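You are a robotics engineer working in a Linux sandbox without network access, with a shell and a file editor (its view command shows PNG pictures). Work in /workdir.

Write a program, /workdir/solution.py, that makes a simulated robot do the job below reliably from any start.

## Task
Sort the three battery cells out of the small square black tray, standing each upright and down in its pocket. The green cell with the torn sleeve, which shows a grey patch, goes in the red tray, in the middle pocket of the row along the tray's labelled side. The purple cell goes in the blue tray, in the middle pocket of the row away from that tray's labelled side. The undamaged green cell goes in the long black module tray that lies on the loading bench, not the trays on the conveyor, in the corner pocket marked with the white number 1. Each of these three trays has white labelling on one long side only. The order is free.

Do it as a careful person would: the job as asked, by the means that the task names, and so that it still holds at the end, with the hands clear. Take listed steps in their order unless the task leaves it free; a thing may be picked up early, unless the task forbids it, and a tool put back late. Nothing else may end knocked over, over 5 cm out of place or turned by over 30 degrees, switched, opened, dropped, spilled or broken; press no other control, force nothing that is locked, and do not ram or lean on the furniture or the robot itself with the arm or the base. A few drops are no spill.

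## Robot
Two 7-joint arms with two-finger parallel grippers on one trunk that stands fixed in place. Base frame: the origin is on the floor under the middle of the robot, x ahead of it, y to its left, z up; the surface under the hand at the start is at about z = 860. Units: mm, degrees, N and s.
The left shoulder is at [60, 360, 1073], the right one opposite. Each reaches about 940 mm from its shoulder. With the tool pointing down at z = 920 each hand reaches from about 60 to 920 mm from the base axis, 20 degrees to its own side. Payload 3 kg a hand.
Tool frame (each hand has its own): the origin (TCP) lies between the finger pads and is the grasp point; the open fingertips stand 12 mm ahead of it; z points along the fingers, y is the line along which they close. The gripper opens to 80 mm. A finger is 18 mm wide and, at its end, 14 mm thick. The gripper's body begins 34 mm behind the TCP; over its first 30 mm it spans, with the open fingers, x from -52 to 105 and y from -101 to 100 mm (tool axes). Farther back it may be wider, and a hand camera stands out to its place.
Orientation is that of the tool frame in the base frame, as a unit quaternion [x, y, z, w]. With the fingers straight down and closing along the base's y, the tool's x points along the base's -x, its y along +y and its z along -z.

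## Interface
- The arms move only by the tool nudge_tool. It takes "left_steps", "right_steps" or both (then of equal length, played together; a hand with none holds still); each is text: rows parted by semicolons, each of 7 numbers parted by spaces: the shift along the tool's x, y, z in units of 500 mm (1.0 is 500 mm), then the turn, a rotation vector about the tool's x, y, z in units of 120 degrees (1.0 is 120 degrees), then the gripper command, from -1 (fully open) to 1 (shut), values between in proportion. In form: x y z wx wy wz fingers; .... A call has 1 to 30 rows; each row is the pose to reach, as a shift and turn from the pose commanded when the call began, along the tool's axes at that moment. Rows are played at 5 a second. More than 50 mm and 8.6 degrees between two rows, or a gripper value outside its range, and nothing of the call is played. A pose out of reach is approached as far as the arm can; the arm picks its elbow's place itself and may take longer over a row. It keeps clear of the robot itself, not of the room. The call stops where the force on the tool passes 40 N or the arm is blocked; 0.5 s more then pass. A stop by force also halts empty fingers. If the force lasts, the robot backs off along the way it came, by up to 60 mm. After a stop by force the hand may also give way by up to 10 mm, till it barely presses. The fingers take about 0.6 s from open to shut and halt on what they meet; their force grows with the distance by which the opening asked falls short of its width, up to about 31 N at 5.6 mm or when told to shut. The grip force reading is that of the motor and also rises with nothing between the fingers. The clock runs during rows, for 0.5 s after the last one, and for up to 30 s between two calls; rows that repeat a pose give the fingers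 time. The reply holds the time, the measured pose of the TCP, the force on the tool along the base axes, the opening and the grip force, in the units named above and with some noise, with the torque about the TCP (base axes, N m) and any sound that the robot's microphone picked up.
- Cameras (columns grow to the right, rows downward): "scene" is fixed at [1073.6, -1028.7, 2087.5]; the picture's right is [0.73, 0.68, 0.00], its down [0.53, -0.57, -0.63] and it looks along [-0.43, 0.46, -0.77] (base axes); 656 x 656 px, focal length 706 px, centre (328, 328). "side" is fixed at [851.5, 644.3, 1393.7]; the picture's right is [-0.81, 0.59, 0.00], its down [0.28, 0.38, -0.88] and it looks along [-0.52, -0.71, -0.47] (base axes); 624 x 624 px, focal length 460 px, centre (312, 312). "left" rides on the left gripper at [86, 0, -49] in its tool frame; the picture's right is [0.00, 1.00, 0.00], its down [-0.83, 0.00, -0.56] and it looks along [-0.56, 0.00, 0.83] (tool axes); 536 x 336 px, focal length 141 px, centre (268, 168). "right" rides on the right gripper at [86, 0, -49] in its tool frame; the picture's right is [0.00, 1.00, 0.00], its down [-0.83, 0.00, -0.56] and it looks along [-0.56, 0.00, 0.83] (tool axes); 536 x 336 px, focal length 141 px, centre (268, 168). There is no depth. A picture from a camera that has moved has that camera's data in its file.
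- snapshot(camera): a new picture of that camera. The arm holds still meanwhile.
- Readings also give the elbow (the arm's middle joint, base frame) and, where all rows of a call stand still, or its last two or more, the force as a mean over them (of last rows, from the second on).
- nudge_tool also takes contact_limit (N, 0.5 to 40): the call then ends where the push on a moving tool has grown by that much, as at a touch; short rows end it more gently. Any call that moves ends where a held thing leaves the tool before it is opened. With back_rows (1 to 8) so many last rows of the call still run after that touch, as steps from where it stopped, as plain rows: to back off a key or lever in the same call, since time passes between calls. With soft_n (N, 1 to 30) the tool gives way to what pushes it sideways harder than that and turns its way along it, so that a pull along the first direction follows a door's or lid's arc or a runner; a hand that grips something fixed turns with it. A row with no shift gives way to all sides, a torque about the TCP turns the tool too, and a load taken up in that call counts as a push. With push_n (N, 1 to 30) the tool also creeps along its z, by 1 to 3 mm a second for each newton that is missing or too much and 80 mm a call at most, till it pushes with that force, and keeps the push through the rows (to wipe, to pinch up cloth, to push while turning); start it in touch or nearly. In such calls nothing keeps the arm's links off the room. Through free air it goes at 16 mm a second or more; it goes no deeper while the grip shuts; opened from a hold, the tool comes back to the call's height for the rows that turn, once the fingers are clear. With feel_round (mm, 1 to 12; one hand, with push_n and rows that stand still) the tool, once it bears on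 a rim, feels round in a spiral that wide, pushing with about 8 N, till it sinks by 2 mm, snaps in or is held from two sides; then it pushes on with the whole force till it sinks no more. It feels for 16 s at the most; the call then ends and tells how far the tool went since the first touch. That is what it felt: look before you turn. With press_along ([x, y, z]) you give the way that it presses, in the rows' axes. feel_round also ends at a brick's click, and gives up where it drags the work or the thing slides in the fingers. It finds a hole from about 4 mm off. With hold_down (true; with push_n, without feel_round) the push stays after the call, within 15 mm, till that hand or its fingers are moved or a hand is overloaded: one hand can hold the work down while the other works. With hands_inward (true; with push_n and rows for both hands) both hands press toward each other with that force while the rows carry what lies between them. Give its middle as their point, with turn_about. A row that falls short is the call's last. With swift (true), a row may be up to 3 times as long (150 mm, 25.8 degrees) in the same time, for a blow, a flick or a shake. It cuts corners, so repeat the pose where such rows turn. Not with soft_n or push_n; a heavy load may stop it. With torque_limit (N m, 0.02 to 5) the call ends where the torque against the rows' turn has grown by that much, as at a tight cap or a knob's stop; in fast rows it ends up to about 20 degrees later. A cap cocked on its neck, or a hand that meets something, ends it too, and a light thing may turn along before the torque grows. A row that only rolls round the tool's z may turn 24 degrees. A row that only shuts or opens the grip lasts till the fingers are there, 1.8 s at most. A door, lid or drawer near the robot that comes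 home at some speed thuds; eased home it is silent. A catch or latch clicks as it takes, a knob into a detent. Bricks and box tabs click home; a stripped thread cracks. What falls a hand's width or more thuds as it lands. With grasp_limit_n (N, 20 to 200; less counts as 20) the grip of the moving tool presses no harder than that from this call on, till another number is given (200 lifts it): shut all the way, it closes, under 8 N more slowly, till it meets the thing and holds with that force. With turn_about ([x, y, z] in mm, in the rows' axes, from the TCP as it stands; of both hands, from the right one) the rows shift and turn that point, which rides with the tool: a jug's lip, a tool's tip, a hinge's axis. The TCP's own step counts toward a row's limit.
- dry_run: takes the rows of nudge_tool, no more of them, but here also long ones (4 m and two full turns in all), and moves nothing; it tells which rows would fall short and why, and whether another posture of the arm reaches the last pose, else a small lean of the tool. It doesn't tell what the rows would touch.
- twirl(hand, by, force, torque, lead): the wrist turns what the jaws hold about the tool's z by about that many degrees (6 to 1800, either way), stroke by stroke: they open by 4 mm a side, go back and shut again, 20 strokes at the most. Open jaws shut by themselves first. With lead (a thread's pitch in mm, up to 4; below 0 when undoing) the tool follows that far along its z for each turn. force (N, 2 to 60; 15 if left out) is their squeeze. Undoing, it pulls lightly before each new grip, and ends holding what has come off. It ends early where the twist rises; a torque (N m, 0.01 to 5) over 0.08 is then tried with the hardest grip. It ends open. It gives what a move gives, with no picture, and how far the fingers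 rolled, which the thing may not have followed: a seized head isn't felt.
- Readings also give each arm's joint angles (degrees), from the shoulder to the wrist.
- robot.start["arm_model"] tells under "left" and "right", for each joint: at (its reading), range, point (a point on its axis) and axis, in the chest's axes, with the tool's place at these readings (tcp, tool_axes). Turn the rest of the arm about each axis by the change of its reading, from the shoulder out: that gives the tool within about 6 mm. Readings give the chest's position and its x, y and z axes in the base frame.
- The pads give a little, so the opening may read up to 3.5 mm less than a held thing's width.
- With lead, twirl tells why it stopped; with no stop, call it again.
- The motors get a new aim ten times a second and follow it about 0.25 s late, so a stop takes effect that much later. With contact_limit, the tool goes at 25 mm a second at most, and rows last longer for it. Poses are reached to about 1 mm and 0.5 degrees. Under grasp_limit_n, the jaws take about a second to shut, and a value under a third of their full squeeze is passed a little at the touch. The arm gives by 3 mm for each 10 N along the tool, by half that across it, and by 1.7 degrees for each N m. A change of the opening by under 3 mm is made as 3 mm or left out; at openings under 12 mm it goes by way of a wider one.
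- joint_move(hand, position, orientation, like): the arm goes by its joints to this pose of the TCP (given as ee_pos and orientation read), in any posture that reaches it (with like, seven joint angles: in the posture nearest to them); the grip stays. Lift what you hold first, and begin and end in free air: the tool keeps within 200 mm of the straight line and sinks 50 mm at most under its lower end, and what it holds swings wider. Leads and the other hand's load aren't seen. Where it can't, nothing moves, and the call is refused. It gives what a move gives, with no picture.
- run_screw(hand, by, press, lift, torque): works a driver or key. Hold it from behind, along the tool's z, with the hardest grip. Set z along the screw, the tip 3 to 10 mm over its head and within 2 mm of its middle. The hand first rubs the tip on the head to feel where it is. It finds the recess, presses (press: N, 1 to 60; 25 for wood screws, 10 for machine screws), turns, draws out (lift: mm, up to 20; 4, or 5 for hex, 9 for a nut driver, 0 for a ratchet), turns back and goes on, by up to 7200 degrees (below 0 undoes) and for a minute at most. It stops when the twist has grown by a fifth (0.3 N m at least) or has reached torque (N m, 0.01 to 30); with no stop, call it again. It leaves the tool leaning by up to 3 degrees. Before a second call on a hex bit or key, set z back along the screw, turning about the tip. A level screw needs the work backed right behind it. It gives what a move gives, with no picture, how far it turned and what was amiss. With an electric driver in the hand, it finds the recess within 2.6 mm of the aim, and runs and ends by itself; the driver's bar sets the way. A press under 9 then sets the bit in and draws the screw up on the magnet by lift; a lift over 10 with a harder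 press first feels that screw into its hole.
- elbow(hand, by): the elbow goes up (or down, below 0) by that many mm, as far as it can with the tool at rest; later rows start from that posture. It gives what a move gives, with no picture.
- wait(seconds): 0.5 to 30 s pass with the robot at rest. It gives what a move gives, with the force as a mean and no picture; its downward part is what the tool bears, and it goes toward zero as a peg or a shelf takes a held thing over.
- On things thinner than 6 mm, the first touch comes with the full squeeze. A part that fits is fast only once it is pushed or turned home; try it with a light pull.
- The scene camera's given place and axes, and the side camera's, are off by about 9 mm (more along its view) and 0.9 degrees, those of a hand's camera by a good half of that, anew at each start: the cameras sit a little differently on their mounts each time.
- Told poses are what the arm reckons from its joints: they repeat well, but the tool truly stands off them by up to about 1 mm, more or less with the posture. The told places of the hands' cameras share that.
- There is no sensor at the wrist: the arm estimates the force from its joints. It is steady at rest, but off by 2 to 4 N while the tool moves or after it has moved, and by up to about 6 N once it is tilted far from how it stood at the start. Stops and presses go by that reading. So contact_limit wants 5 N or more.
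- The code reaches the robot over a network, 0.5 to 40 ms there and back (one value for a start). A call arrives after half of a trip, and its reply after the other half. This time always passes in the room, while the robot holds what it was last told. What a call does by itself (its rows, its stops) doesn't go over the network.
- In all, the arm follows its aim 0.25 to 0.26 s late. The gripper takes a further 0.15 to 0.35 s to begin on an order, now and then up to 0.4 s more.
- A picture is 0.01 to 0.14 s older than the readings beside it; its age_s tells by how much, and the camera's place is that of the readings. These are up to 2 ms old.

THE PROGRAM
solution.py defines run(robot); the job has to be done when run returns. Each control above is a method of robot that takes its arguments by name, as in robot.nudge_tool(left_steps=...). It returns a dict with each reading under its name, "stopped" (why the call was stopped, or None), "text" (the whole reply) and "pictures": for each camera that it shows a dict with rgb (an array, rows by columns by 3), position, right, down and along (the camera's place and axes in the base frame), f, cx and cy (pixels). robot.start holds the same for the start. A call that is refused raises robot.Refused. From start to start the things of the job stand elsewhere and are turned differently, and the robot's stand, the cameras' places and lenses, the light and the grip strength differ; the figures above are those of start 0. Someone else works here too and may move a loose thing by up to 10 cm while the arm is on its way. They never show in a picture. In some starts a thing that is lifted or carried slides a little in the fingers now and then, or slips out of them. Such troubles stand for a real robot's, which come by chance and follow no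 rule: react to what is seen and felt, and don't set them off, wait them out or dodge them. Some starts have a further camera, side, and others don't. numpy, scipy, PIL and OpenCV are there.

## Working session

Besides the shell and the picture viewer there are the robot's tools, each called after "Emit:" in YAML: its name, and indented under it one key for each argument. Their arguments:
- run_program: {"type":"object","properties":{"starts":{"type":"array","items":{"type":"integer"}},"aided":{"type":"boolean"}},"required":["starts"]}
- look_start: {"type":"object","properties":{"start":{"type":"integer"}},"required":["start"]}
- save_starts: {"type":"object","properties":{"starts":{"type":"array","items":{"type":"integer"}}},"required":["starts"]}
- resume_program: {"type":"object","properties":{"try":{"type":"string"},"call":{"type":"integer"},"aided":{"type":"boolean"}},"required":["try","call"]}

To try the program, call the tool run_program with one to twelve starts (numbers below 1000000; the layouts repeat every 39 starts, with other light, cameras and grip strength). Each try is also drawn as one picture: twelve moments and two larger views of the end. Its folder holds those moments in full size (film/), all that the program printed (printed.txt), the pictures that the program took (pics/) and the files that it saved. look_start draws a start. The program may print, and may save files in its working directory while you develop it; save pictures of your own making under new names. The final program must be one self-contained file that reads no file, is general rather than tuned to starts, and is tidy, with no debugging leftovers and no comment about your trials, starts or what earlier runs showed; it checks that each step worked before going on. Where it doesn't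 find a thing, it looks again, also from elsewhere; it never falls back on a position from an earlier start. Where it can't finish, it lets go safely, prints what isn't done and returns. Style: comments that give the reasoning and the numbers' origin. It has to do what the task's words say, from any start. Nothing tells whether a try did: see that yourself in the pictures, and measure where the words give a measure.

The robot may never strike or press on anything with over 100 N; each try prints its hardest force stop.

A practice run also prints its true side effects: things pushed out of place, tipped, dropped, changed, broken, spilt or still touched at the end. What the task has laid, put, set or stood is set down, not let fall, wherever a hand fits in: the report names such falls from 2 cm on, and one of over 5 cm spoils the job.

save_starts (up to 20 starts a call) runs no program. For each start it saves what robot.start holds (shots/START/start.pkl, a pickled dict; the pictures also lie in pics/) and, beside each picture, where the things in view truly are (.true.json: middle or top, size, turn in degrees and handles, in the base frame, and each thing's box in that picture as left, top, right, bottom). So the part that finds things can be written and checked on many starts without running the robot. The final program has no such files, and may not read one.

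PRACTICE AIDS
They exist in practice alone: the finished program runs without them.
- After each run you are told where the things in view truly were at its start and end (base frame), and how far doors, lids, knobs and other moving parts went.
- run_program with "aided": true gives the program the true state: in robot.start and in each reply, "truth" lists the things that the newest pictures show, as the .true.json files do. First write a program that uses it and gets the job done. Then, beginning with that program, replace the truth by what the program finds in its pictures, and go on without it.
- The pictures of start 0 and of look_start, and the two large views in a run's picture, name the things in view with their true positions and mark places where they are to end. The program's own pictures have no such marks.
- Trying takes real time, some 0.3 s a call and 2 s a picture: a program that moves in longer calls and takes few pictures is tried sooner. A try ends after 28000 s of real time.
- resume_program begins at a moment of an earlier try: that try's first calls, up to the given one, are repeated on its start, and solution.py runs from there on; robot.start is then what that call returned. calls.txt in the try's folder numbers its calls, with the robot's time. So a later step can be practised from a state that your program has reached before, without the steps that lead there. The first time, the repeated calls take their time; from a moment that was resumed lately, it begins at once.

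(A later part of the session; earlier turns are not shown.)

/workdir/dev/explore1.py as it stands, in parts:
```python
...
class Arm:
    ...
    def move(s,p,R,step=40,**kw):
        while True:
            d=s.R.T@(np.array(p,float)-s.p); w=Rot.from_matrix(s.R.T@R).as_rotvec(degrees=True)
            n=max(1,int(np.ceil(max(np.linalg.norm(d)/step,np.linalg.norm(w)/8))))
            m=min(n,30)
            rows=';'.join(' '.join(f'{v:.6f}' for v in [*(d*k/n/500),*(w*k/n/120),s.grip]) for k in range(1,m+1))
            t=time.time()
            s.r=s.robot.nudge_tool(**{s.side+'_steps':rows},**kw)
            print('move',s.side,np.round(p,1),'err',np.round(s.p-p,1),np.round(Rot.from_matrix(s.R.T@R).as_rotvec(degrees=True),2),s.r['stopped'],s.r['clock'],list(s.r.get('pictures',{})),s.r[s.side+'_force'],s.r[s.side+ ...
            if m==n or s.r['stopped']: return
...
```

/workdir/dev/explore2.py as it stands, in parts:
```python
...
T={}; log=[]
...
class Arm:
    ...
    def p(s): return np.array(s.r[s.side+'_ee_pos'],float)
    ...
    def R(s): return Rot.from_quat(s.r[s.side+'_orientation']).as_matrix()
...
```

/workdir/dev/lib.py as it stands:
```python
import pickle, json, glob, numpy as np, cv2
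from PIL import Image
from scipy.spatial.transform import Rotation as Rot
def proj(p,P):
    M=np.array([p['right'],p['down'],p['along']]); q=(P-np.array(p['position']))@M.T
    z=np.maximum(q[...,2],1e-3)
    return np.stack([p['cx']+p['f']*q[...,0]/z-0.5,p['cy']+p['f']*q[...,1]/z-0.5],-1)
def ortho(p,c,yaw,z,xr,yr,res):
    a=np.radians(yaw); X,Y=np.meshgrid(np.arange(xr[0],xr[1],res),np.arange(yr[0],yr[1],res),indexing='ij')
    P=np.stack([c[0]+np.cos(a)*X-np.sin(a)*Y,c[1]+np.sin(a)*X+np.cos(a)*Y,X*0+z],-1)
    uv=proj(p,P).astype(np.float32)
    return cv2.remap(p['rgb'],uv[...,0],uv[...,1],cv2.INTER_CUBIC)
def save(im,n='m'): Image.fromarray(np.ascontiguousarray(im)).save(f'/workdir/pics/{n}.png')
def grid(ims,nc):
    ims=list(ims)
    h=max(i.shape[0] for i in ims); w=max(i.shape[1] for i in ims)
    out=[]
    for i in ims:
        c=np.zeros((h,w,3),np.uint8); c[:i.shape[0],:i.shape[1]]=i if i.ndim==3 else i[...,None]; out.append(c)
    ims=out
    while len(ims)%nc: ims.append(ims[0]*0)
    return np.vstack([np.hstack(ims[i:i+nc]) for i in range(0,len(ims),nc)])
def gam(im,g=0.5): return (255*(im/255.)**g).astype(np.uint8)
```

Emit:
run_program:
  starts: [0,2,4,5,6,7,8,9]
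  aided: true

```text
start 0: the program ran to its end; ended at 80 s after 69 calls; force stops 0; side effects: none; picture: runs/005_start0/film.png
truly, at the start (base frame, mm): torn battery cell middle [383.0, -23.0, 898.0], turned -179.0 degrees; reject tray middle front pocket top [350.0, 239.0, 864.0], turned -59.0 degrees; purple battery cell middle [528.0, -23.0, 898.0], turned 178.0 degrees; sample tray middle back pocket top [552.0, 256.0, 864.0], turned -138.0 degrees; green battery cell middle [373.0, -147.0, 898.0], turned 180.0 degrees; module tray front left corner pocket top [628.0, -875.0, 866.0], turned 21.0 degrees; sample tray middle [539.0, 244.0, 873.0], turned -138.0 degrees; spare tray middle [450.0, -85.0, 870.0], turned 180.0 degrees; reject tray middle [341.0, 254.0, 873.0], turned -59.0 degrees; tester contact pin middle [806.0, 355.0, 1026.0], slid to -0.0 (shut 0.0, open 4.0); tester contact lid middle [817.0, 355.0, 1004.0], turned to 100.0 degrees (shut 0.0, open 100.0); kitchen scale tare button middle [759.0, -395.0, 879.0], slid to -0.0 (shut 0.0, open 2.0)
truly, at the end (base frame, mm): torn battery cell middle [350.0, 239.0, 896.0], turned -179.0 degrees; reject tray middle front pocket top [350.0, 239.0, 864.0], turned -59.0 degrees; purple battery cell middle [528.0, -24.0, 898.0], turned 171.0 degrees; sample tray middle back pocket top [552.0, 256.0, 864.0], turned -138.0 degrees; green battery cell middle [669.0, -863.0, 871.0], turned 176.0 degrees; module tray front left corner pocket top [628.0, -875.0, 866.0], turned 21.0 degrees; charger start button middle [705.0, -866.0, 904.0], slid to -0.0 (shut 0.0, open 4.0); charger mode switch middle [762.0, -879.0, 912.0], turned to 0.0 degrees (shut -60.0, open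 60.0); charger right contact pin middle [806.0, -995.0, 1026.0], slid to -0.0 (shut 0.0, open 4.0); charger lid middle [817.0, -975.0, 1004.0], turned to 100.0 degrees (shut 0.0, open 100.0); marker pen middle [780.0, -735.0, 869.0], turned -96.0 degrees; module tray middle [480.0, -681.0, 870.0], turned 21.0 degrees; insulating tape middle [880.0, -735.0, 869.0], turned -180.0 degrees; reject tray middle [341.0, 254.0, 873.0], turned -59.0 degrees; sample tray middle [539.0, 244.0, 873.0], turned -138.0 degrees; scan button middle [832.0, -595.0, 890.0], slid to -0.0 (shut 0.0, open 4.0)
truly, parts that move: tester contact pin slides from 0 (shut) to 4 (open) mm: -0 at the start, -0 to -0 on the way, -0 at the end; tester contact lid turns from 0 (shut) to 100 (open) degrees: 100 at the start, 100 to 100 on the way, 100 at the end; kitchen scale tare button slides from 0 (shut) to 2 (open) mm: -0 at the start, -0 to -0 on the way, -0 at the end; tester power switch turns from 0 (shut) to 90 (open) degrees: 0 at the start, 0 to 0 on the way, 0 at the end; charger start button slides from 0 (shut) to 4 (open) mm: -0 at the start, -0 to -0 on the way, -0 at the end; charger mode switch turns from -60 (shut) to 60 (open) degrees: 0 at the start, 0 to 0 on the way, 0 at the end; charger lid turns from 0 (shut) to 100 (open) degrees: 100 at the start, 100 to 100 on the way, 100 at the end; scan button slides from 0 (shut) to 4 (open) mm: -0 at the start, -0 to -0 on the way, -0 at the end
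torn battery cell [350.0, 239.0, 896.0] 0 [350.0, 239.0, 864.0]
STOP stopped in row 4 (left hand): the held thing left the tool; the commanded pose is now the measured one 40.1 purple battery cell
purple battery cell [528.0, -24.0, 898.0] 0 [552.0, 256.0, 864.0]
green battery cell [669.0, -863.0, 871.0] 94 [628.0, -875.0, 866.0]

start 2: the program ran to its end; ended at 81 s after 71 calls; force stops 0; side effects: none; picture: runs/005_start2/film.png
truly, at the start (base frame, mm): torn battery cell middle [417.0, 162.0, 898.0], turned -179.0 degrees; reject tray middle front pocket top [452.0, 306.0, 864.0], turned -121.0 degrees; purple battery cell middle [561.0, 161.0, 898.0], turned 178.0 degrees; sample tray middle back pocket top [747.0, 231.0, 864.0], turned -147.0 degrees; green battery cell middle [406.0, 38.0, 898.0], turned 180.0 degrees; module tray front left corner pocket top [455.0, -183.0, 866.0], turned 174.0 degrees; reject tray middle [461.0, 322.0, 873.0], turned -121.0 degrees; spare tray middle [483.0, 100.0, 870.0], turned 180.0 degrees; kitchen scale middle [845.0, -190.0, 869.0], turned -90.0 degrees; sample tray middle [732.0, 221.0, 873.0], turned -147.0 degrees; module tray middle [496.0, -423.0, 870.0], turned 174.0 degrees
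truly, at the end (base frame, mm): torn battery cell middle [452.0, 306.0, 896.0], turned -179.0 degrees; reject tray middle front pocket top [452.0, 306.0, 864.0], turned -121.0 degrees; purple battery cell middle [747.0, 231.0, 896.0], turned 178.0 degrees; sample tray middle back pocket top [747.0, 231.0, 864.0], turned -147.0 degrees; green battery cell middle [478.0, -186.0, 888.0], turned -95.0 degrees; module tray front left corner pocket top [455.0, -183.0, 866.0], turned 174.0 degrees; module tray middle [496.0, -423.0, 870.0], turned 174.0 degrees; reject tray middle [461.0, 322.0, 873.0], turned -121.0 degrees; spare tray middle [483.0, 100.0, 870.0], turned 180.0 degrees; kitchen scale middle [845.0, -190.0, 869.0], turned -90.0 degrees
truly, parts that move: tester power switch turns from 0 (shut) to 90 (open) degrees: 0 at the start, 0 to 0 on the way, 0 at the end; tester contact lid turns from 0 (shut) to 100 (open) degrees: 100 at the start, 100 to 100 on the way, 100 at the end; kitchen scale tare button slides from 0 (shut) to 2 (open) mm: -0 at the start, -0 to -0 on the way, -0 at the end
torn battery cell [452.0, 306.0, 896.0] 0 [452.0, 306.0, 864.0]
purple battery cell [747.0, 231.0, 896.0] 0 [747.0, 231.0, 864.0]
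green battery cell [478.0, -186.0, 888.0] 90 [455.0, -183.0, 866.0]

start 4: the program ran to its end; ended at 77 s after 71 calls; force stops 0; side effects: none; picture: runs/005_start4/film.png
truly, at the start (base frame, mm): torn battery cell middle [353.0, 162.0, 898.0], turned -179.0 degrees; reject tray middle front pocket top [504.0, 424.0, 864.0], turned -111.0 degrees; purple battery cell middle [497.0, 161.0, 898.0], turned 178.0 degrees; sample tray middle back pocket top [662.0, 213.0, 864.0], turned 81.0 degrees; green battery cell middle [342.0, 38.0, 898.0], turned 180.0 degrees; module tray front left corner pocket top [385.0, -165.0, 866.0], turned -162.0 degrees; reject tray middle [510.0, 441.0, 873.0], turned -111.0 degrees; spare tray middle [419.0, 100.0, 870.0], turned 180.0 degrees; sample tray middle [665.0, 231.0, 873.0], turned 81.0 degrees
truly, at the end (base frame, mm): torn battery cell middle [504.0, 424.0, 896.0], turned -179.0 degrees; reject tray middle front pocket top [504.0, 424.0, 864.0], turned -111.0 degrees; purple battery cell middle [662.0, 212.0, 896.0], turned 178.0 degrees; sample tray middle back pocket top [662.0, 213.0, 864.0], turned 81.0 degrees; green battery cell middle [141.0, -85.0, 55.0], turned -40.0 degrees; module tray front left corner pocket top [385.0, -165.0, 866.0], turned -162.0 degrees; module tray middle [522.0, -367.0, 870.0], turned -162.0 degrees; spare tray middle [419.0, 100.0, 870.0], turned 180.0 degrees; reject tray middle [510.0, 441.0, 873.0], turned -111.0 degrees; sample tray middle [665.0, 231.0, 873.0], turned 81.0 degrees
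truly, parts that move: tester power switch turns from 0 (shut) to 90 (open) degrees: 0 at the start, 0 to 0 on the way, 0 at the end; tester contact lid turns from 0 (shut) to 100 (open) degrees: 100 at the start, 100 to 100 on the way, 100 at the end; kitchen scale tare button slides from 0 (shut) to 2 (open) mm: -0 at the start, -0 to -0 on the way, -0 at the end
torn battery cell [504.0, 424.0, 896.0] 0 [504.0, 424.0, 864.0]
purple battery cell [662.0, 212.0, 896.0] 0 [662.0, 213.0, 864.0]
green battery cell [141.0, -85.0, 55.0] 90 [385.0, -165.0, 866.0]

start 5: the program ran to its end; ended at 82 s after 69 calls; force stops 0; side effects: none; picture: runs/005_start5/film.png
truly, at the start (base frame, mm): torn battery cell middle [385.0, -38.0, 898.0], turned -179.0 degrees; reject tray middle front pocket top [405.0, 266.0, 864.0], turned 62.0 degrees; purple battery cell middle [530.0, -38.0, 898.0], turned 178.0 degrees; sample tray middle back pocket top [544.0, 95.0, 864.0], turned -14.0 degrees; green battery cell middle [375.0, -162.0, 898.0], turned 180.0 degrees; module tray front left corner pocket top [489.0, -941.0, 866.0], turned -23.0 degrees; sample tray middle [561.0, 91.0, 873.0], turned -14.0 degrees; spare tray middle [452.0, -100.0, 870.0], turned 180.0 degrees; reject tray middle [397.0, 250.0, 873.0], turned 62.0 degrees; kitchen scale tare button middle [809.0, -445.0, 879.0], slid to -0.0 (shut 0.0, open 2.0); module tray middle [517.0, -699.0, 870.0], turned -23.0 degrees; scan button middle [834.0, -610.0, 890.0], slid to -0.0 (shut 0.0, open 4.0); kitchen scale middle [895.0, -390.0, 869.0], turned -90.0 degrees; code reader middle [840.0, -610.0, 876.0], turned -180.0 degrees
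truly, at the end (base frame, mm): torn battery cell middle [406.0, 266.0, 896.0], turned -180.0 degrees; reject tray middle front pocket top [406.0, 266.0, 864.0], turned 62.0 degrees; purple battery cell middle [575.0, -40.0, 879.0], turned 26.0 degrees; sample tray middle back pocket top [544.0, 95.0, 864.0], turned -14.0 degrees; green battery cell middle [540.0, -962.0, 892.0], turned -62.0 degrees; module tray front left corner pocket top [489.0, -941.0, 866.0], turned -22.0 degrees; module tray middle [517.0, -699.0, 870.0], turned -22.0 degrees; charger start button middle [755.0, -916.0, 904.0], slid to -0.0 (shut 0.0, open 4.0); reject tray middle [397.0, 250.0, 873.0], turned 62.0 degrees; charger mode switch middle [812.0, -929.0, 912.0], turned to 0.0 degrees (shut -60.0, open 60.0); charger lid middle [867.0, -1025.0, 1004.0], turned to 100.0 degrees (shut 0.0, open 100.0); marker pen middle [782.0, -750.0, 869.0], turned -96.0 degrees
truly, parts that move: kitchen scale tare button slides from 0 (shut) to 2 (open) mm: -0 at the start, -0 to -0 on the way, -0 at the end; scan button slides from 0 (shut) to 4 (open) mm: -0 at the start, -0 to -0 on the way, -0 at the end; tester power switch turns from 0 (shut) to 90 (open) degrees: 0 at the start, 0 to 0 on the way, 0 at the end; tester contact lid turns from 0 (shut) to 100 (open) degrees: 100 at the start, 100 to 100 on the way, 100 at the end; charger start button slides from 0 (shut) to 4 (open) mm: -0 at the start, -0 to -0 on the way, -0 at the end; charger mode switch turns from -60 (shut) to 60 (open) degrees: 0 at the start, 0 to 0 on the way, 0 at the end; charger lid turns from 0 (shut) to 100 (open) degrees: 100 at the start, 100 to 100 on the way, 100 at the end
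torn battery cell [406.0, 266.0, 896.0] 0 [406.0, 266.0, 864.0]
STOP stopped in row 1 (left hand): the held thing left the tool; the commanded pose is now the measured one 43.1 purple battery cell
purple battery cell [575.0, -40.0, 879.0] 109 [544.0, 95.0, 864.0]
green battery cell [540.0, -962.0, 892.0] 180 [489.0, -941.0, 866.0]

start 6: the program ran to its end; ended at 73 s after 71 calls; force stops 0; side effects: none; picture: runs/005_start6/film.png
truly, at the start (base frame, mm): torn battery cell middle [321.0, 62.0, 898.0], turned -179.0 degrees; reject tray middle front pocket top [289.0, 230.0, 864.0], turned 180.0 degrees; purple battery cell middle [465.0, 61.0, 898.0], turned 178.0 degrees; sample tray middle back pocket top [391.0, 209.0, 864.0], turned 0.0 degrees; green battery cell middle [310.0, -62.0, 898.0], turned 180.0 degrees; module tray front left corner pocket top [418.0, -240.0, 866.0], turned 164.0 degrees; sample tray middle [409.0, 209.0, 873.0], turned 0.0 degrees; tester contact lid middle [817.0, 405.0, 1004.0], turned to 100.0 degrees (shut 0.0, open 100.0); reject tray middle [307.0, 230.0, 873.0], turned 180.0 degrees; spare tray middle [387.0, 0.0, 870.0], turned 180.0 degrees; tester power switch middle [724.0, 501.0, 912.0], turned to 0.0 degrees (shut 0.0, open 90.0)
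truly, at the end (base frame, mm): torn battery cell middle [288.0, 230.0, 896.0], turned -179.0 degrees; reject tray middle front pocket top [289.0, 230.0, 864.0], turned 180.0 degrees; purple battery cell middle [391.0, 209.0, 896.0], turned 178.0 degrees; sample tray middle back pocket top [391.0, 209.0, 864.0], turned 0.0 degrees; green battery cell middle [365.0, -225.0, 892.0], turned -25.0 degrees; module tray front left corner pocket top [418.0, -240.0, 866.0], turned 164.0 degrees; spare tray middle [387.0, 0.0, 870.0], turned 180.0 degrees; module tray middle [417.0, -484.0, 870.0], turned 164.0 degrees; sample tray middle [409.0, 209.0, 873.0], turned 0.0 degrees; reject tray middle [307.0, 230.0, 873.0], turned 180.0 degrees; kitchen scale tare button middle [759.0, -345.0, 879.0], slid to -0.0 (shut 0.0, open 2.0); tester power switch middle [724.0, 501.0, 912.0], turned to 0.0 degrees (shut 0.0, open 90.0)
truly, parts that move: tester contact lid turns from 0 (shut) to 100 (open) degrees: 100 at the start, 100 to 100 on the way, 100 at the end; tester power switch turns from 0 (shut) to 90 (open) degrees: 0 at the start, 0 to 0 on the way, 0 at the end; kitchen scale tare button slides from 0 (shut) to 2 (open) mm: -0 at the start, -0 to -0 on the way, -0 at the end; scan button slides from 0 (shut) to 4 (open) mm: -0 at the start, -0 to -0 on the way, -0 at the end
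torn battery cell [288.0, 230.0, 896.0] 0 [289.0, 230.0, 864.0]
purple battery cell [391.0, 209.0, 896.0] 0 [391.0, 209.0, 864.0]
green battery cell [365.0, -225.0, 892.0] 180 [418.0, -240.0, 866.0]

start 7: the program ran to its end; ended at 80 s after 67 calls; force stops 0; side effects: torn cell on the floor; picture: runs/005_start7/film.png
truly, at the start (base frame, mm): torn battery cell middle [434.0, 300.0, 898.0], turned -179.0 degrees; reject tray middle front pocket top [390.0, 599.0, 864.0], turned 51.0 degrees; purple battery cell middle [578.0, 299.0, 898.0], turned 178.0 degrees; sample tray middle back pocket top [669.0, 438.0, 864.0], turned -136.0 degrees; green battery cell middle [423.0, 176.0, 898.0], turned 180.0 degrees; module tray front left corner pocket top [570.0, -576.0, 866.0], turned 4.0 degrees; reject tray middle [378.0, 585.0, 873.0], turned 51.0 degrees; sample tray middle [656.0, 426.0, 873.0], turned -136.0 degrees; spare tray middle [500.0, 238.0, 870.0], turned 180.0 degrees; tester power switch middle [774.0, 651.0, 912.0], turned to 0.0 degrees (shut 0.0, open 90.0); tester contact lid middle [867.0, 555.0, 1004.0], turned to 100.0 degrees (shut 0.0, open 100.0)
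truly, at the end (base frame, mm): torn battery cell middle [-591.0, -351.0, 9.0], turned 48.0 degrees; reject tray middle front pocket top [390.0, 599.0, 864.0], turned 51.0 degrees; purple battery cell middle [669.0, 439.0, 896.0], turned 178.0 degrees; sample tray middle back pocket top [669.0, 438.0, 864.0], turned -136.0 degrees; green battery cell middle [447.0, 176.0, 888.0], turned 91.0 degrees; module tray front left corner pocket top [570.0, -576.0, 866.0], turned 4.0 degrees; charger start button middle [755.0, -666.0, 904.0], slid to -0.0 (shut 0.0, open 4.0); charger mode switch middle [812.0, -679.0, 912.0], turned to 0.0 degrees (shut -60.0, open 60.0); module tray middle [486.0, -347.0, 870.0], turned 4.0 degrees; marker pen middle [830.0, -412.0, 869.0], turned -96.0 degrees; charger lid middle [866.0, -775.0, 1004.0], turned to 100.0 degrees (shut 0.0, open 100.0); reject tray middle [378.0, 585.0, 873.0], turned 51.0 degrees; spare tray middle [500.0, 238.0, 870.0], turned 180.0 degrees; sample tray middle [656.0, 426.0, 873.0], turned -136.0 degrees; insulating tape middle [930.0, -412.0, 869.0], turned 180.0 degrees
truly, parts that move: tester power switch turns from 0 (shut) to 90 (open) degrees: 0 at the start, 0 to 0 on the way, 0 at the end; tester contact lid turns from 0 (shut) to 100 (open) degrees: 100 at the start, 100 to 100 on the way, 100 at the end; charger start button slides from 0 (shut) to 4 (open) mm: -0 at the start, -0 to -0 on the way, -0 at the end; charger mode switch turns from -60 (shut) to 60 (open) degrees: 0 at the start, 0 to 0 on the way, 0 at the end; charger lid turns from 0 (shut) to 100 (open) degrees: 100 at the start, 100 to 100 on the way, 100 at the end; scan button slides from 0 (shut) to 4 (open) mm: -0 at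 the start, -0 to -0 on the way, -0 at the end
STOP stopped in row 9 (left hand): the held thing left the tool; the commanded pose is now the measured one 20.8 torn battery cell
torn battery cell [-558.0, -314.0, 9.0] 90 [390.0, 599.0, 864.0]
purple battery cell [669.0, 439.0, 896.0] 0 [669.0, 438.0, 864.0]
STOP stopped in row 5 (right hand): the held thing left the tool; the commanded pose is now the measured one 69.3 green battery cell
green battery cell [447.0, 176.0, 888.0] 90 [570.0, -576.0, 866.0]

start 8: the program ran to its end; ended at 77 s after 71 calls; force stops 0; side effects: none; picture: runs/005_start8/film.png
truly, at the start (base frame, mm): torn battery cell middle [384.0, 43.0, 898.0], turned -179.0 degrees; reject tray middle front pocket top [406.0, 435.0, 864.0], turned 77.0 degrees; purple battery cell middle [528.0, 42.0, 898.0], turned 178.0 degrees; sample tray middle back pocket top [380.0, 233.0, 864.0], turned 167.0 degrees; green battery cell middle [373.0, -81.0, 898.0], turned 180.0 degrees; module tray front left corner pocket top [386.0, -419.0, 866.0], turned -180.0 degrees; sample tray middle [362.0, 237.0, 873.0], turned 167.0 degrees; reject tray middle [402.0, 418.0, 873.0], turned 77.0 degrees; tester power switch middle [724.0, 401.0, 912.0], turned to 0.0 degrees (shut 0.0, open 90.0); tester contact lid middle [817.0, 305.0, 1004.0], turned to 100.0 degrees (shut 0.0, open 100.0); kitchen scale tare button middle [759.0, -445.0, 879.0], slid to -0.0 (shut 0.0, open 2.0); kitchen scale middle [845.0, -390.0, 869.0], turned -90.0 degrees; spare tray middle [450.0, -19.0, 870.0], turned 180.0 degrees
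truly, at the end (base frame, mm): torn battery cell middle [406.0, 435.0, 896.0], turned -179.0 degrees; reject tray middle front pocket top [406.0, 435.0, 864.0], turned 78.0 degrees; purple battery cell middle [380.0, 233.0, 896.0], turned 178.0 degrees; sample tray middle back pocket top [380.0, 233.0, 864.0], turned 167.0 degrees; green battery cell middle [276.0, -414.0, 869.0], turned 87.0 degrees; module tray front left corner pocket top [386.0, -419.0, 866.0], turned -180.0 degrees; module tray middle [454.0, -653.0, 870.0], turned -180.0 degrees; reject tray middle [402.0, 418.0, 873.0], turned 78.0 degrees; sample tray middle [362.0, 237.0, 873.0], turned 167.0 degrees; tester power switch middle [724.0, 401.0, 912.0], turned to 0.0 degrees (shut 0.0, open 90.0); spare tray middle [450.0, -19.0, 870.0], turned 180.0 degrees
truly, parts that move: tester power switch turns from 0 (shut) to 90 (open) degrees: 0 at the start, 0 to 0 on the way, 0 at the end; tester contact lid turns from 0 (shut) to 100 (open) degrees: 100 at the start, 100 to 100 on the way, 100 at the end; kitchen scale tare button slides from 0 (shut) to 2 (open) mm: -0 at the start, -0 to -0 on the way, -0 at the end
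torn battery cell [406.0, 435.0, 896.0] 0 [406.0, 435.0, 864.0]
purple battery cell [380.0, 233.0, 896.0] 0 [380.0, 233.0, 864.0]
green battery cell [276.0, -414.0, 869.0] 90 [386.0, -419.0, 866.0]

start 9: the program ran to its end; ended at 81 s after 71 calls; force stops 0; side effects: none; picture: runs/005_start9/film.png
truly, at the start (base frame, mm): torn battery cell middle [411.0, -38.0, 898.0], turned -179.0 degrees; reject tray middle front pocket top [399.0, 207.0, 864.0], turned 109.0 degrees; purple battery cell middle [556.0, -38.0, 898.0], turned 178.0 degrees; sample tray middle back pocket top [628.0, 291.0, 864.0], turned 143.0 degrees; green battery cell middle [401.0, -162.0, 898.0], turned 180.0 degrees; module tray front left corner pocket top [485.0, -733.0, 866.0], turned -14.0 degrees; module tray middle [478.0, -489.0, 870.0], turned -14.0 degrees; reject tray middle [405.0, 190.0, 873.0], turned 109.0 degrees; spare tray middle [478.0, -100.0, 870.0], turned 180.0 degrees; sample tray middle [614.0, 302.0, 873.0], turned 143.0 degrees
truly, at the end (base frame, mm): torn battery cell middle [399.0, 207.0, 896.0], turned 172.0 degrees; reject tray middle front pocket top [399.0, 207.0, 864.0], turned 109.0 degrees; purple battery cell middle [628.0, 291.0, 896.0], turned 178.0 degrees; sample tray middle back pocket top [628.0, 291.0, 864.0], turned 143.0 degrees; green battery cell middle [719.0, -494.0, 869.0], turned 49.0 degrees; module tray front left corner pocket top [485.0, -733.0, 866.0], turned -14.0 degrees; module tray middle [478.0, -489.0, 870.0], turned -14.0 degrees; marker pen middle [808.0, -750.0, 869.0], turned -96.0 degrees; reject tray middle [405.0, 190.0, 873.0], turned 109.0 degrees; sample tray middle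 [614.0, 302.0, 873.0], turned 143.0 degrees; scan button middle [860.0, -610.0, 890.0], slid to -0.0 (shut 0.0, open 4.0); code reader middle [866.0, -610.0, 876.0], turned -180.0 degrees; charger mode switch middle [862.0, -929.0, 912.0], turned to 0.0 degrees (shut -60.0, open 60.0)
truly, parts that move: tester power switch turns from 0 (shut) to 90 (open) degrees: 0 at the start, 0 to 0 on the way, 0 at the end; tester contact lid turns from 0 (shut) to 100 (open) degrees: 100 at the start, 100 to 100 on the way, 100 at the end; charger mode switch turns from -60 (shut) to 60 (open) degrees: 0 at the start, 0 to 0 on the way, 0 at the end; charger start button slides from 0 (shut) to 4 (open) mm: -0 at the start, -0 to -0 on the way, -0 at the end; scan button slides from 0 (shut) to 4 (open) mm: -0 at the start, -0 to -0 on the way, -0 at the end
torn battery cell [399.0, 207.0, 896.0] 0 [399.0, 207.0, 864.0]
purple battery cell [628.0, 291.0, 896.0] 0 [628.0, 291.0, 864.0]
green battery cell [719.0, -494.0, 869.0] 90 [485.0, -733.0, 866.0]
```

```bash
cd /workdir; for s in 2 4; do echo == $s; tail -14 runs/005_start$s/dbg.txt | cut -c1-330; done; for s in 0 5 7; do echo == $s; grep -B2 -A0 'move.*left the tool' runs/005_start$s/dbg.txt | sed 's/; the commanded pose is now the measured one//' | cut -c1-250; done
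```

```text
== 2
move right [ 406.   38. 1020.] err [-0.2  0.4 -0.8] None 64.2 [-0.6, 0.1, 1.4] 80.0 0.1 ([406.0, 38.0, 898.0], 0)
move right [406.  38. 960.] err [ 0.   0.  -0.2] None 65.1 [0.4, 0.0, 1.9] 80.0 0.2 ([406.0, 38.0, 898.0], 0)
move right [406.  38. 955.] err [-0.4  1.2  0.7] None 67.2 [0.1, -0.6, 0.6] 48.0 0.1 ([406.0, 38.0, 898.0], 0)
move right [406.  38. 915.] err [ 0.   0.1 -0.2] None 68.3 [0.5, -2.2, 1.6] 48.0 0.0 ([406.0, 38.0, 898.0], 0)
grip 1 None 69.7 [0.6, -2.2, 1.5] 17.5 44.2 ([406.0, 38.0, 899.0], 0)
move right [ 406.1   37.9 1000. ] err [-0.9 -0.5 -0.1] None 71.2 [-0.3, 0.2, 0.3] 17.5 44.0 ([405.0, 37.0, 984.0], 0)
move right [ 455. -183. 1000.] err [-0.2 -0.5 -0.2] None 73.5 [-0.8, 0.9, 2.2] 17.5 43.6 ([454.0, -184.0, 983.0], 0)
move right [ 455. -183.  937.] err [ 0.3  0.3 -0.3] None 74.9 [0.7, -0.4, 2.4] 17.5 43.9 ([455.0, -183.0, 921.0], 0)
move right [ 455. -183.  933.] err [0.4 0.4 0.8] None 75.7 [0.4, 0.0, 2.6] 17.5 44.3 ([455.0, -183.0, 918.0], 0)
move right [ 455. -183.  911.] err [ 0.1  0.6 17.7] stopped in row 3 (right hand): the force on the tool changed by as much as was asked; the commanded pose now lies on the row's line, as far along as the tool got 76.8 [0.2, 0.2, 2.3] 17.5 43.3 ([454.0, -182.0, 912.0], 0)

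grip -0.2 None 78.2 [0.6, 1.0, 2.0] 48.5 0.0 ([478.0, -186.0, 888.0], 90)
move right [ 455.1 -182.3  980. ] err [-0.3 -0.2 -0.6] None 79.3 [0.9, 1.0, 1.3] 48.5 0.0 ([478.0, -186.0, 888.0], 90)
move right [ 454.8 -182.5 1050. ] err [ 0.3 -0.1  0.5] None 80.8 [0.4, 0.4, 0.0] 80.0 0.0 ([478.0, -186.0, 888.0], 90)
== 4
move right [ 341.   38. 1020.] err [-1.7  0.7 -0.5] None 61.7 [1.0, -0.7, -1.6] 80.1 0.0 ([341.0, 38.0, 898.0], 0)
move right [341.  38. 960.] err [ 0.6 -0.7  0.4] None 62.6 [1.2, 1.2, -0.4] 80.1 0.0 ([341.0, 38.0, 898.0], 0)
move right [341.  38. 955.] err [-0.1  0.3  0.1] None 63.9 [1.7, 1.0, -0.8] 47.9 0.0 ([341.0, 38.0, 898.0], 0)
move right [341.  38. 915.] err [-0.1 -0.3 -0.3] None 65.0 [0.6, -0.2, -1.5] 47.9 0.0 ([341.0, 38.0, 898.0], 0)
grip 1 None 66.3 [1.0, -0.2, -1.1] 17.5 41.8 ([341.0, 38.0, 899.0], 0)
move right [ 340.9   37.7 1000. ] err [ 0.4 -0.5  0.5] None 67.8 [1.0, -0.1, -3.2] 17.5 41.5 ([342.0, 38.0, 984.0], 1)
move right [ 385. -165. 1000.] err [ 0.7 -0.2 -1.5] None 69.8 [0.2, 1.1, -2.7] 17.5 42.2 ([386.0, -165.0, 982.0], 1)
move right [ 385. -165.  937.] err [-0.4  0.6  0.4] None 71.1 [0.3, 0.0, -0.9] 17.5 42.3 ([385.0, -164.0, 921.0], 1)
move right [ 385. -165.  933.] err [-0.1  0.2 -0.1] None 71.8 [0.1, 0.0, -0.5] 17.5 42.2 ([385.0, -164.0, 917.0], 1)
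move right [ 385. -165.  911.] err [ 0.9 -0.2 16.4] stopped in row 4 (right hand): the force on the tool changed by as much as was asked; the commanded pose now lies on the row's line, as far along as the tool got 73.0 [0.4, -0.7, -0.6] 17.5 42.6 ([387.0, -165.0, 911.0], 0)

grip -0.2 None 74.4 [0.7, -0.5, -1.3] 47.4 0.0 ([269.0, -108.0, 846.0], 113)
move right [ 385.3 -165.   980. ] err [-0.7 -0.7  0.2] None 75.5 [1.1, 0.0, -2.3] 47.4 0.0 ([142.0, -85.0, 55.0], 90)
move right [ 384.6 -165.7 1050. ] err [ 0.6  0.4 -0.3] None 76.9 [1.1, -0.1, -2.5] 79.6 0.2 ([141.0, -85.0, 55.0], 90)
== 0
move left [528. -23. 915.] err [-0.6 -0.1  0.1] None 37.5 [0.3, -0.4, 2.1] 47.7 0.2 ([528.0, -23.0, 898.0], 0)
grip 1 None 38.8 [0.3, -0.5, 2.3] 17.7 31.4 ([528.0, -23.0, 899.0], 0)
move left [ 527.4  -23.1 1000. ] err [  0.1   0.7 -24.5] stopped in row 4 (left hand): the held thing left the tool 40.1 [-1.0, -0.8, -0.2] 0.0 21.1 ([528.0, -24.0, 898.0], 0)
== 5
grip 1 None 41.0 [0.1, 0.1, 0.8] 17.7 19.9 ([529.0, -38.0, 899.0], 0)
move left [ 529.8  -37.3 1000. ] err [-0.2 -0.1 -0.5] None 42.6 [0.0, 0.2, -1.7] 11.0 0.0 ([535.0, -39.0, 919.0], 11)
move left [ 544.   95. 1000.] err [-1.400e+01 -1.293e+02 -1.000e-01] stopped in row 1 (left hand): the held thing left the tool 43.1 [0.5, -1.2, -2.1] 0.0 15.4 ([575.0, -40.0, 879.0], 109)
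== 7
grip 1 None 17.1 [-2.6, -0.4, -0.6] 17.7 24.9 ([434.0, 300.0, 899.0], 0)
move left [ 434.   300.1 1000. ] err [-0.3  0.  -0.1] None 18.6 [-1.1, -0.1, -0.4] 17.7 24.8 ([433.0, 300.0, 984.0], 0)
move left [ 390.  599. 1000.] err [  7.8 -58.9   0.3] stopped in row 9 (left hand): the held thing left the tool 20.8 [-1.0, 0.7, 0.4] 0.0 17.6 ([355.0, 516.0, 885.0], 71)
--
move right [423. 176. 915.] err [-0.5 -0.9  0.3] None 66.4 [-1.3, -2.0, 0.6] 48.0 0.0 ([423.0, 176.0, 898.0], 0)
grip 1 None 67.9 [-1.4, -1.8, 0.4] 17.7 25.4 ([423.0, 176.0, 898.0], 0)
move right [ 422.4  175.3 1000. ] err [  0.6  -0.1 -11.2] stopped in row 5 (right hand): the held thing left the tool 69.3 [-0.8, -1.2, -1.2] 0.0 19.6 ([447.0, 176.0, 888.0], 90)
```

```bash
cd /workdir; tail -8 runs/005_start2/calls.txt | cut -c1-150; for s in 0 5 6 8 9; do grep 'as much' runs/005_start$s/dbg.txt | sed 's/stopped.*got//' | cut -c1-250; done; cat > solution.py <<'E'
import numpy as np
from scipy.spatial.transform import Rotation as Rot
def run(robot):
    st={'r':robot.start}
    def show(tag):
        r=st['r']; T={t['name']:t for t in r['truth']}
        c=T['green battery cell']
        print(tag,np.round(np.array(r['right_ee_pos'])-p0,1),r['right_force'],r['clock'],c['centre'],c['tilt'],T['module tray front left corner pocket']['top'],(r['stopped'] or '')[:70],[ (k,v) for k,v in r.items() if k not in robot.start])
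    def to(p,n=2,**kw):
        r=st['r']; R=Rot.from_quat(r['right_orientation']).as_matrix()
        d=R.T@(p-np.array(r['right_ee_pos'])); w=Rot.from_matrix(R.T@np.diag([-1,1,-1])).as_rotvec(degrees=True)
        st['r']=robot.nudge_tool(right_steps=';'.join(' '.join(f'{v:.6f}' for v in [*(d*k/n/500),*(w*k/n/120),1]) for k in range(1,n+1)),**kw)
    p0=np.array(robot.start['right_ee_pos'])
    for off in [(0,0),(1.5,0),(0,-1.5),(-2.5,0)]:
        for mode in [dict(push_n=10),dict(push_n=10,soft_n=2),dict(push_n=10,feel_round=4)]:
            to(p0+[*off,0]); to(p0+[*off,-8],n=4,contact_limit=6); show(f'{off} touch')
            st['r']=robot.nudge_tool(right_steps=';'.join(['0 0 0 0 0 0 1']*12),**mode); show(f'   {mode}')
            q=np.array(st['r']['right_ee_pos']); q[2]=p0[2]; to(q,n=3)
    print(st['r']['text'][:100])
E
```

```text
64 74.9 s nudge_tool
65 74.9 s snapshot
66 75.7 s nudge_tool
67 76.8 s nudge_tool
68 78.2 s nudge_tool
69 79.3 s nudge_tool
70 79.3 s snapshot
71 80.8 s nudge_tool
move left [350. 239. 909.] err [-0.1 -0.2  3.8]  22.8 [0.3, -0.5, 1.0] 17.7 30.9 ([350.0, 239.0, 897.0], 0)
move right [ 628. -875.  911.] err [ 0.2 -0.5 17.4]  76.6 [-0.2, 0.1, -0.3] 17.7 31.4 ([627.0, -876.0, 911.0], 0)
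move left [405. 266. 909.] err [-0.2 -0.1  3.7]  25.3 [0.1, -0.1, -0.4] 17.7 19.8 ([406.0, 265.0, 897.0], 0)
move right [ 489. -941.  911.] err [ 0.4  0.2 16.2]  78.3 [1.5, -1.4, -0.3] 17.7 19.6 ([488.0, -941.0, 911.0], 2)
move left [289. 230. 909.] err [ 0.4 -0.2  4.1]  23.2 [0.6, 2.3, 0.4] 17.6 24.4 ([288.0, 230.0, 897.0], 0)
move left [391. 209. 909.] err [ 0.7 -0.3  3.8]  45.6 [0.2, 0.8, -0.4] 17.6 23.3 ([391.0, 209.0, 897.0], 0)
move right [ 418. -240.  911.] err [ 0.7 -0.2 16.9]  68.8 [0.9, -0.8, 1.9] 17.6 23.9 ([419.0, -240.0, 911.0], 0)
move left [406. 435. 909.] err [-0.5  0.1 25.3]  24.1 [-0.6, 0.2, 0.8] 17.5 40.0 ([405.0, 435.0, 918.0], 0)
move left [380. 233. 909.] err [0.4 0.5 3.8]  47.3 [-0.5, -0.2, 2.1] 17.5 39.9 ([380.0, 233.0, 897.0], 0)
move right [ 386. -419.  911.] err [ 0.  -0.2 16.7]  74.0 [-1.0, -1.5, 2.4] 17.5 39.8 ([388.0, -419.0, 911.0], 0)
move left [399. 207. 909.] err [ 0.9 -0.1 25.6]  22.5 [-0.4, 0.9, 0.5] 17.8 28.3 ([401.0, 207.0, 918.0], 0)
move left [628. 291. 909.] err [-0.1  0.4  3.7]  46.8 [-1.4, -0.7, -0.5] 17.8 27.9 ([628.0, 291.0, 897.0], 0)
move right [ 485. -733.  911.] err [ 0.6  0.5 16.4]  77.2 [-1.3, 0.3, 0.3] 17.8 27.4 ([485.0, -732.0, 911.0], 0)
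```

Emit:
resume_program:
  try: "005_start2"
  call: 66
  aided: true

```text
start 2: the program ran to its end; ended at 180 s after 48 calls; force stops 0; side effects: near cell is still touched; picture: runs/006_start2/film.png
truly, at the start (base frame, mm): torn battery cell middle [417.0, 162.0, 898.0], turned -179.0 degrees; reject tray middle front pocket top [452.0, 306.0, 864.0], turned -121.0 degrees; purple battery cell middle [561.0, 161.0, 898.0], turned 178.0 degrees; sample tray middle back pocket top [747.0, 231.0, 864.0], turned -147.0 degrees; green battery cell middle [406.0, 38.0, 898.0], turned 180.0 degrees; module tray front left corner pocket top [455.0, -183.0, 866.0], turned 174.0 degrees; reject tray middle [461.0, 322.0, 873.0], turned -121.0 degrees; spare tray middle [483.0, 100.0, 870.0], turned 180.0 degrees; kitchen scale middle [845.0, -190.0, 869.0], turned -90.0 degrees; sample tray middle [732.0, 221.0, 873.0], turned -147.0 degrees; module tray middle [496.0, -423.0, 870.0], turned 174.0 degrees
truly, at the end (base frame, mm): torn battery cell middle [452.0, 306.0, 896.0], turned -179.0 degrees; reject tray middle front pocket top [452.0, 306.0, 864.0], turned -121.0 degrees; purple battery cell middle [747.0, 231.0, 896.0], turned 178.0 degrees; sample tray middle back pocket top [747.0, 231.0, 864.0], turned -147.0 degrees; green battery cell middle [450.0, -181.0, 918.0], turned 180.0 degrees; module tray front left corner pocket top [450.0, -182.0, 866.0], turned 174.0 degrees; module tray middle [493.0, -422.0, 870.0], turned 174.0 degrees; spare tray middle [483.0, 100.0, 870.0], turned 180.0 degrees; reject tray middle [461.0, 322.0, 873.0], turned -121.0 degrees; kitchen scale middle [845.0, -190.0, 869.0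], turned -90.0 degrees
truly, parts that move: tester power switch turns from 0 (shut) to 90 (open) degrees: 0 at the start, 0 to 0 on the way, 0 at the end; tester contact lid turns from 0 (shut) to 100 (open) degrees: 100 at the start, 100 to 100 on the way, 100 at the end
{'push_n': 10, 'feel_round': 4} [ -4.5  -2.9 -19.4] [1.7, 0.4, 2.5] 156.1 [450.0, -186.0, 899.0] 0 [450.0, -186.0, 866.0] stopped in row 12 (right hand): it sank and bears again, or is held fr [('left_mean force', [-1.55, -0.99, 1.8]), ('right_mean force', [0.48, 0.27, 8.89]), ('the right tool went since the first touch', [-5.1, -1.2, -12.6]), ('stopped in row 12 (right hand)', 'it sank and bears again, or is held from two sides; the commanded pose is now the measured one')]
(-2.5, 0) touch [-2.1  0.2 -5.3] [-1.2, 0.8, 2.9] 159.7 [452.0, -183.0, 913.0] 0 [450.0, -186.0, 866.0] stopped in row 4 (right hand): the force on the tool changed by as muc [('stopped in row 4 (right hand)', "the force on the tool changed by as much as was asked; the commanded pose now lies on the row's line, as far along as the tool got")]
   {'push_n': 10} [-1.8  0.  -5.4] [-2.0, 1.5, 9.5] 162.6 [453.0, -183.0, 912.0] 0 [450.0, -186.0, 866.0]  [('left_mean force', [-1.13, -1.75, 2.22]), ('right_mean force', [-2.24, 1.27, 9.15])]
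(-2.5, 0) touch [-2.1 -0.1 -5.3] [-0.5, 0.7, 3.3] 166.3 [453.0, -183.0, 913.0] 0 [450.0, -186.0, 866.0] stopped in row 4 (right hand): the force on the tool changed by as muc [('stopped in row 4 (right hand)', "the force on the tool changed by as much as was asked; the commanded pose now lies on the row's line, as far along as the tool got")]
   {'push_n': 10, 'soft_n': 2} [-1.7  0.4 -5.4] [-1.9, -0.2, 10.4] 169.2 [453.0, -183.0, 912.0] 0 [450.0, -186.0, 866.0]  [('left_mean force', [-1.1, -1.47, 2.25]), ('right_mean force', [-1.4, -0.39, 9.4])]
(-2.5, 0) touch [-2.  -0.6 -5.4] [0.8, 1.5, 2.3] 172.8 [452.0, -184.0, 913.0] 0 [450.0, -186.0, 866.0] stopped in row 4 (right hand): the force on the tool changed by as muc [('stopped in row 4 (right hand)', "the force on the tool changed by as much as was asked; the commanded pose now lies on the row's line, as far along as the tool got")]
   {'push_n': 10, 'feel_round': 4} [ -4.    1.7 -19.2] [-0.3, 1.0, 1.9] 178.7 [450.0, -181.0, 899.0] 1 [450.0, -182.0, 866.0] stopped in row 12 (right hand): it sank and bears again, or is held fr [('left_mean force', [-1.11, -1.27, 2.07]), ('right_mean force', [-0.6, 0.56, 8.95]), ('the right tool went since the first touch', [-2.0, 2.1, -13.9]), ('stopped in row 12 (right hand)', 'it sank and bears again, or is held from two sides; the commanded pose is now the measured one')]
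clock: 179.9
left_ee_pos: [400.8, 398.6, 1179.5]
left_orientation: [-0.001, 1.0, 0.001, -0.001]
left
```

```bash
cd /workdir; sed "s/('left_mean force', [^)]*), //; s/('stopped in row.*//; s/stopped in row [0-9]* (right hand)://; s/the force on the tool changed by as muc/T/; s/\.0\b//g; s/the right tool went since the first touch/went/;s/right_mean force/mf/" runs/006_start2/printed.txt | head -24
```

```text
(0, 0) touch [-0.2  0.3 -7.9] [1.7, -0.1, 1.2] 78 [454, -183, 909] 0 [455, -183, 866]  []
   {'push_n': 10} [  0.4   0.3 -18.9] [-0.9, 1.8, 9.5] 80.9 [455, -183, 898] 0 [455, -183, 866]  [('mf', [-0.37, 1.21, 5.46])]
(0, 0) touch [ 0.3 -0.2 -8.1] [1, 0.4, 0.8] 84.3 [455, -183, 909] 0 [455, -183, 866]  []
   {'push_n': 10, 'soft_n': 2} [  0.2  -0.2 -19. ] [0.8, -0.4, 10] 87.3 [455, -183, 898] 1 [455, -183, 866]  [('mf', [0.22, -0.31, 6.57])]
(0, 0) touch [ 0.4 -0.2 -8.1] [1.3, 0.8, 0.5] 90.7 [455, -183, 909] 0 [455, -183, 866]  []
   {'push_n': 10, 'feel_round': 4} [ -0.3   0.3 -19.4] [2.1, -1.3, 8.6] 108.4 [454, -183, 898] 0 [455, -183, 866]  [('mf', [0.3, 0.26, 8.58]), ('went', [-0.7, 0.2, -0.2])]
(1.5, 0) touch [ 2.   0.2 -6.4] [0.6, 0.9, 2.3] 112.1 [457, -183, 911] 0 [453, -183, 866]  T [
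   {'push_n': 10} [ 2.   0.1 -6.5] [-0.1, 1.4, 9.1] 115 [457, -183, 911] 0 [453, -183, 866]  [('mf', [-0.36, 1.21, 8.92])]
(1.5, 0) touch [ 1.6  0.  -6.6] [0.7, 1.6, 3.2] 118.4 [456, -183, 911] 1 [453, -183, 866]  []
   {'push_n': 10, 'soft_n': 2} [ 1.9  0.  -6.7] [-1.1, 0.4, 8.5] 121.4 [456, -183, 911] 1 [453, -183, 866]  [('mf', [-1.2, 1.15, 9.18])]
(1.5, 0) touch [ 1.   0.7 -6.4] [2.2, 0.7, 1.8] 125 [455, -183, 911] 1 [453, -183, 866]  T [
   {'push_n': 10, 'feel_round': 4} [ -2.7  -0.4 -19. ] [0.5, 0.6, 1.6] 130.4 [452, -184, 899] 0 [452, -183, 866]  it sank and bears again, or is held fr [('mf', [0.4, -0.16, 7.92]), ('went', [-3.7, -1.1, -12.5]), 
(0, -1.5) touch [-0.2 -1.5 -6.6] [0.9, -0.8, 4.7] 133.9 [454, -185, 911] 0 [452, -183, 866]  []
   {'push_n': 10} [ 0.1 -1.3 -6.6] [-0.7, -0.7, 9.5] 136.8 [455, -184, 911] 0 [452, -183, 866]  [('mf', [-1.06, -0.76, 9.39])]
(0, -1.5) touch [ 0.5 -1.7 -6.4] [0.5, 1.3, 3] 140.5 [455, -185, 911] 0 [452, -183, 866]  T [
   {'push_n': 10, 'soft_n': 2} [ 0.9 -1.5 -6.5] [-1.1, 0.4, 9.7] 143.4 [455, -185, 911] 0 [452, -183, 866]  [('mf', [-1.29, 0.35, 9.47])]
(0, -1.5) touch [ 0.6 -1.7 -6.4] [-0.1, -0.1, 2.7] 147.1 [455, -185, 911] 0 [452, -183, 866]  T [
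   {'push_n': 10, 'feel_round': 4} [ -4.5  -2.9 -19.4] [1.7, 0.4, 2.5] 156.1 [450, -186, 899] 0 [450, -186, 866]  it sank and bears again, or is held fr [('mf', [0.48, 0.27, 8.89]), ('went', [-5.1, -1.2, -12.6]), 
(-2.5, 0) touch [-2.1  0.2 -5.3] [-1.2, 0.8, 2.9] 159.7 [452, -183, 913] 0 [450, -186, 866]  T [
   {'push_n': 10} [-1.8  0.  -5.4] [-2, 1.5, 9.5] 162.6 [453, -183, 912] 0 [450, -186, 866]  [('mf', [-2.24, 1.27, 9.15])]
(-2.5, 0) touch [-2.1 -0.1 -5.3] [-0.5, 0.7, 3.3] 166.3 [453, -183, 913] 0 [450, -186, 866]  T [
   {'push_n': 10, 'soft_n': 2} [-1.7  0.4 -5.4] [-1.9, -0.2, 10.4] 169.2 [453, -183, 912] 0 [450, -186, 866]  [('mf', [-1.4, -0.39, 9.4])]
(-2.5, 0) touch [-2.  -0.6 -5.4] [0.8, 1.5, 2.3] 172.8 [452, -184, 913] 0 [450, -186, 866]  T [
   {'push_n': 10, 'feel_round': 4} [ -4.    1.7 -19.2] [-0.3, 1, 1.9] 178.7 [450, -181, 899] 1 [450, -182, 866]  it sank and bears again, or is held fr [('mf', [-0.6, 0.56, 8.95]), ('went', [-2, 2.1, -13.9]), 
```

```bash
cd /workdir; cat > dev/t.py <<'E'
from lib import *
ims=[]
for s,ii in [(2,(5,6,7)),(4,(12,13,19)),(5,(20,12)),(6,(20,)),(2,(20,)),(7,(18,)),(0,(20,))]:
    log=pickle.load(open(f'/workdir/runs/005_start{s}/log.pkl','rb'))
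    for i in ii:
        tag,side,r,sn,T=log[i]; p=sn['pictures'][side]
        im=cv2.resize(p['rgb'][70:310,168:368],None,fx=2.4,fy=2.4,interpolation=cv2.INTER_CUBIC)
        cv2.putText(im,f'{s} {i} {tag}',(5,20),0,0.7,(255,255,0),2); ims.append(im)
save(grid(ims,4))
E
python3 dev/t.py
```

```text
(no output)
```

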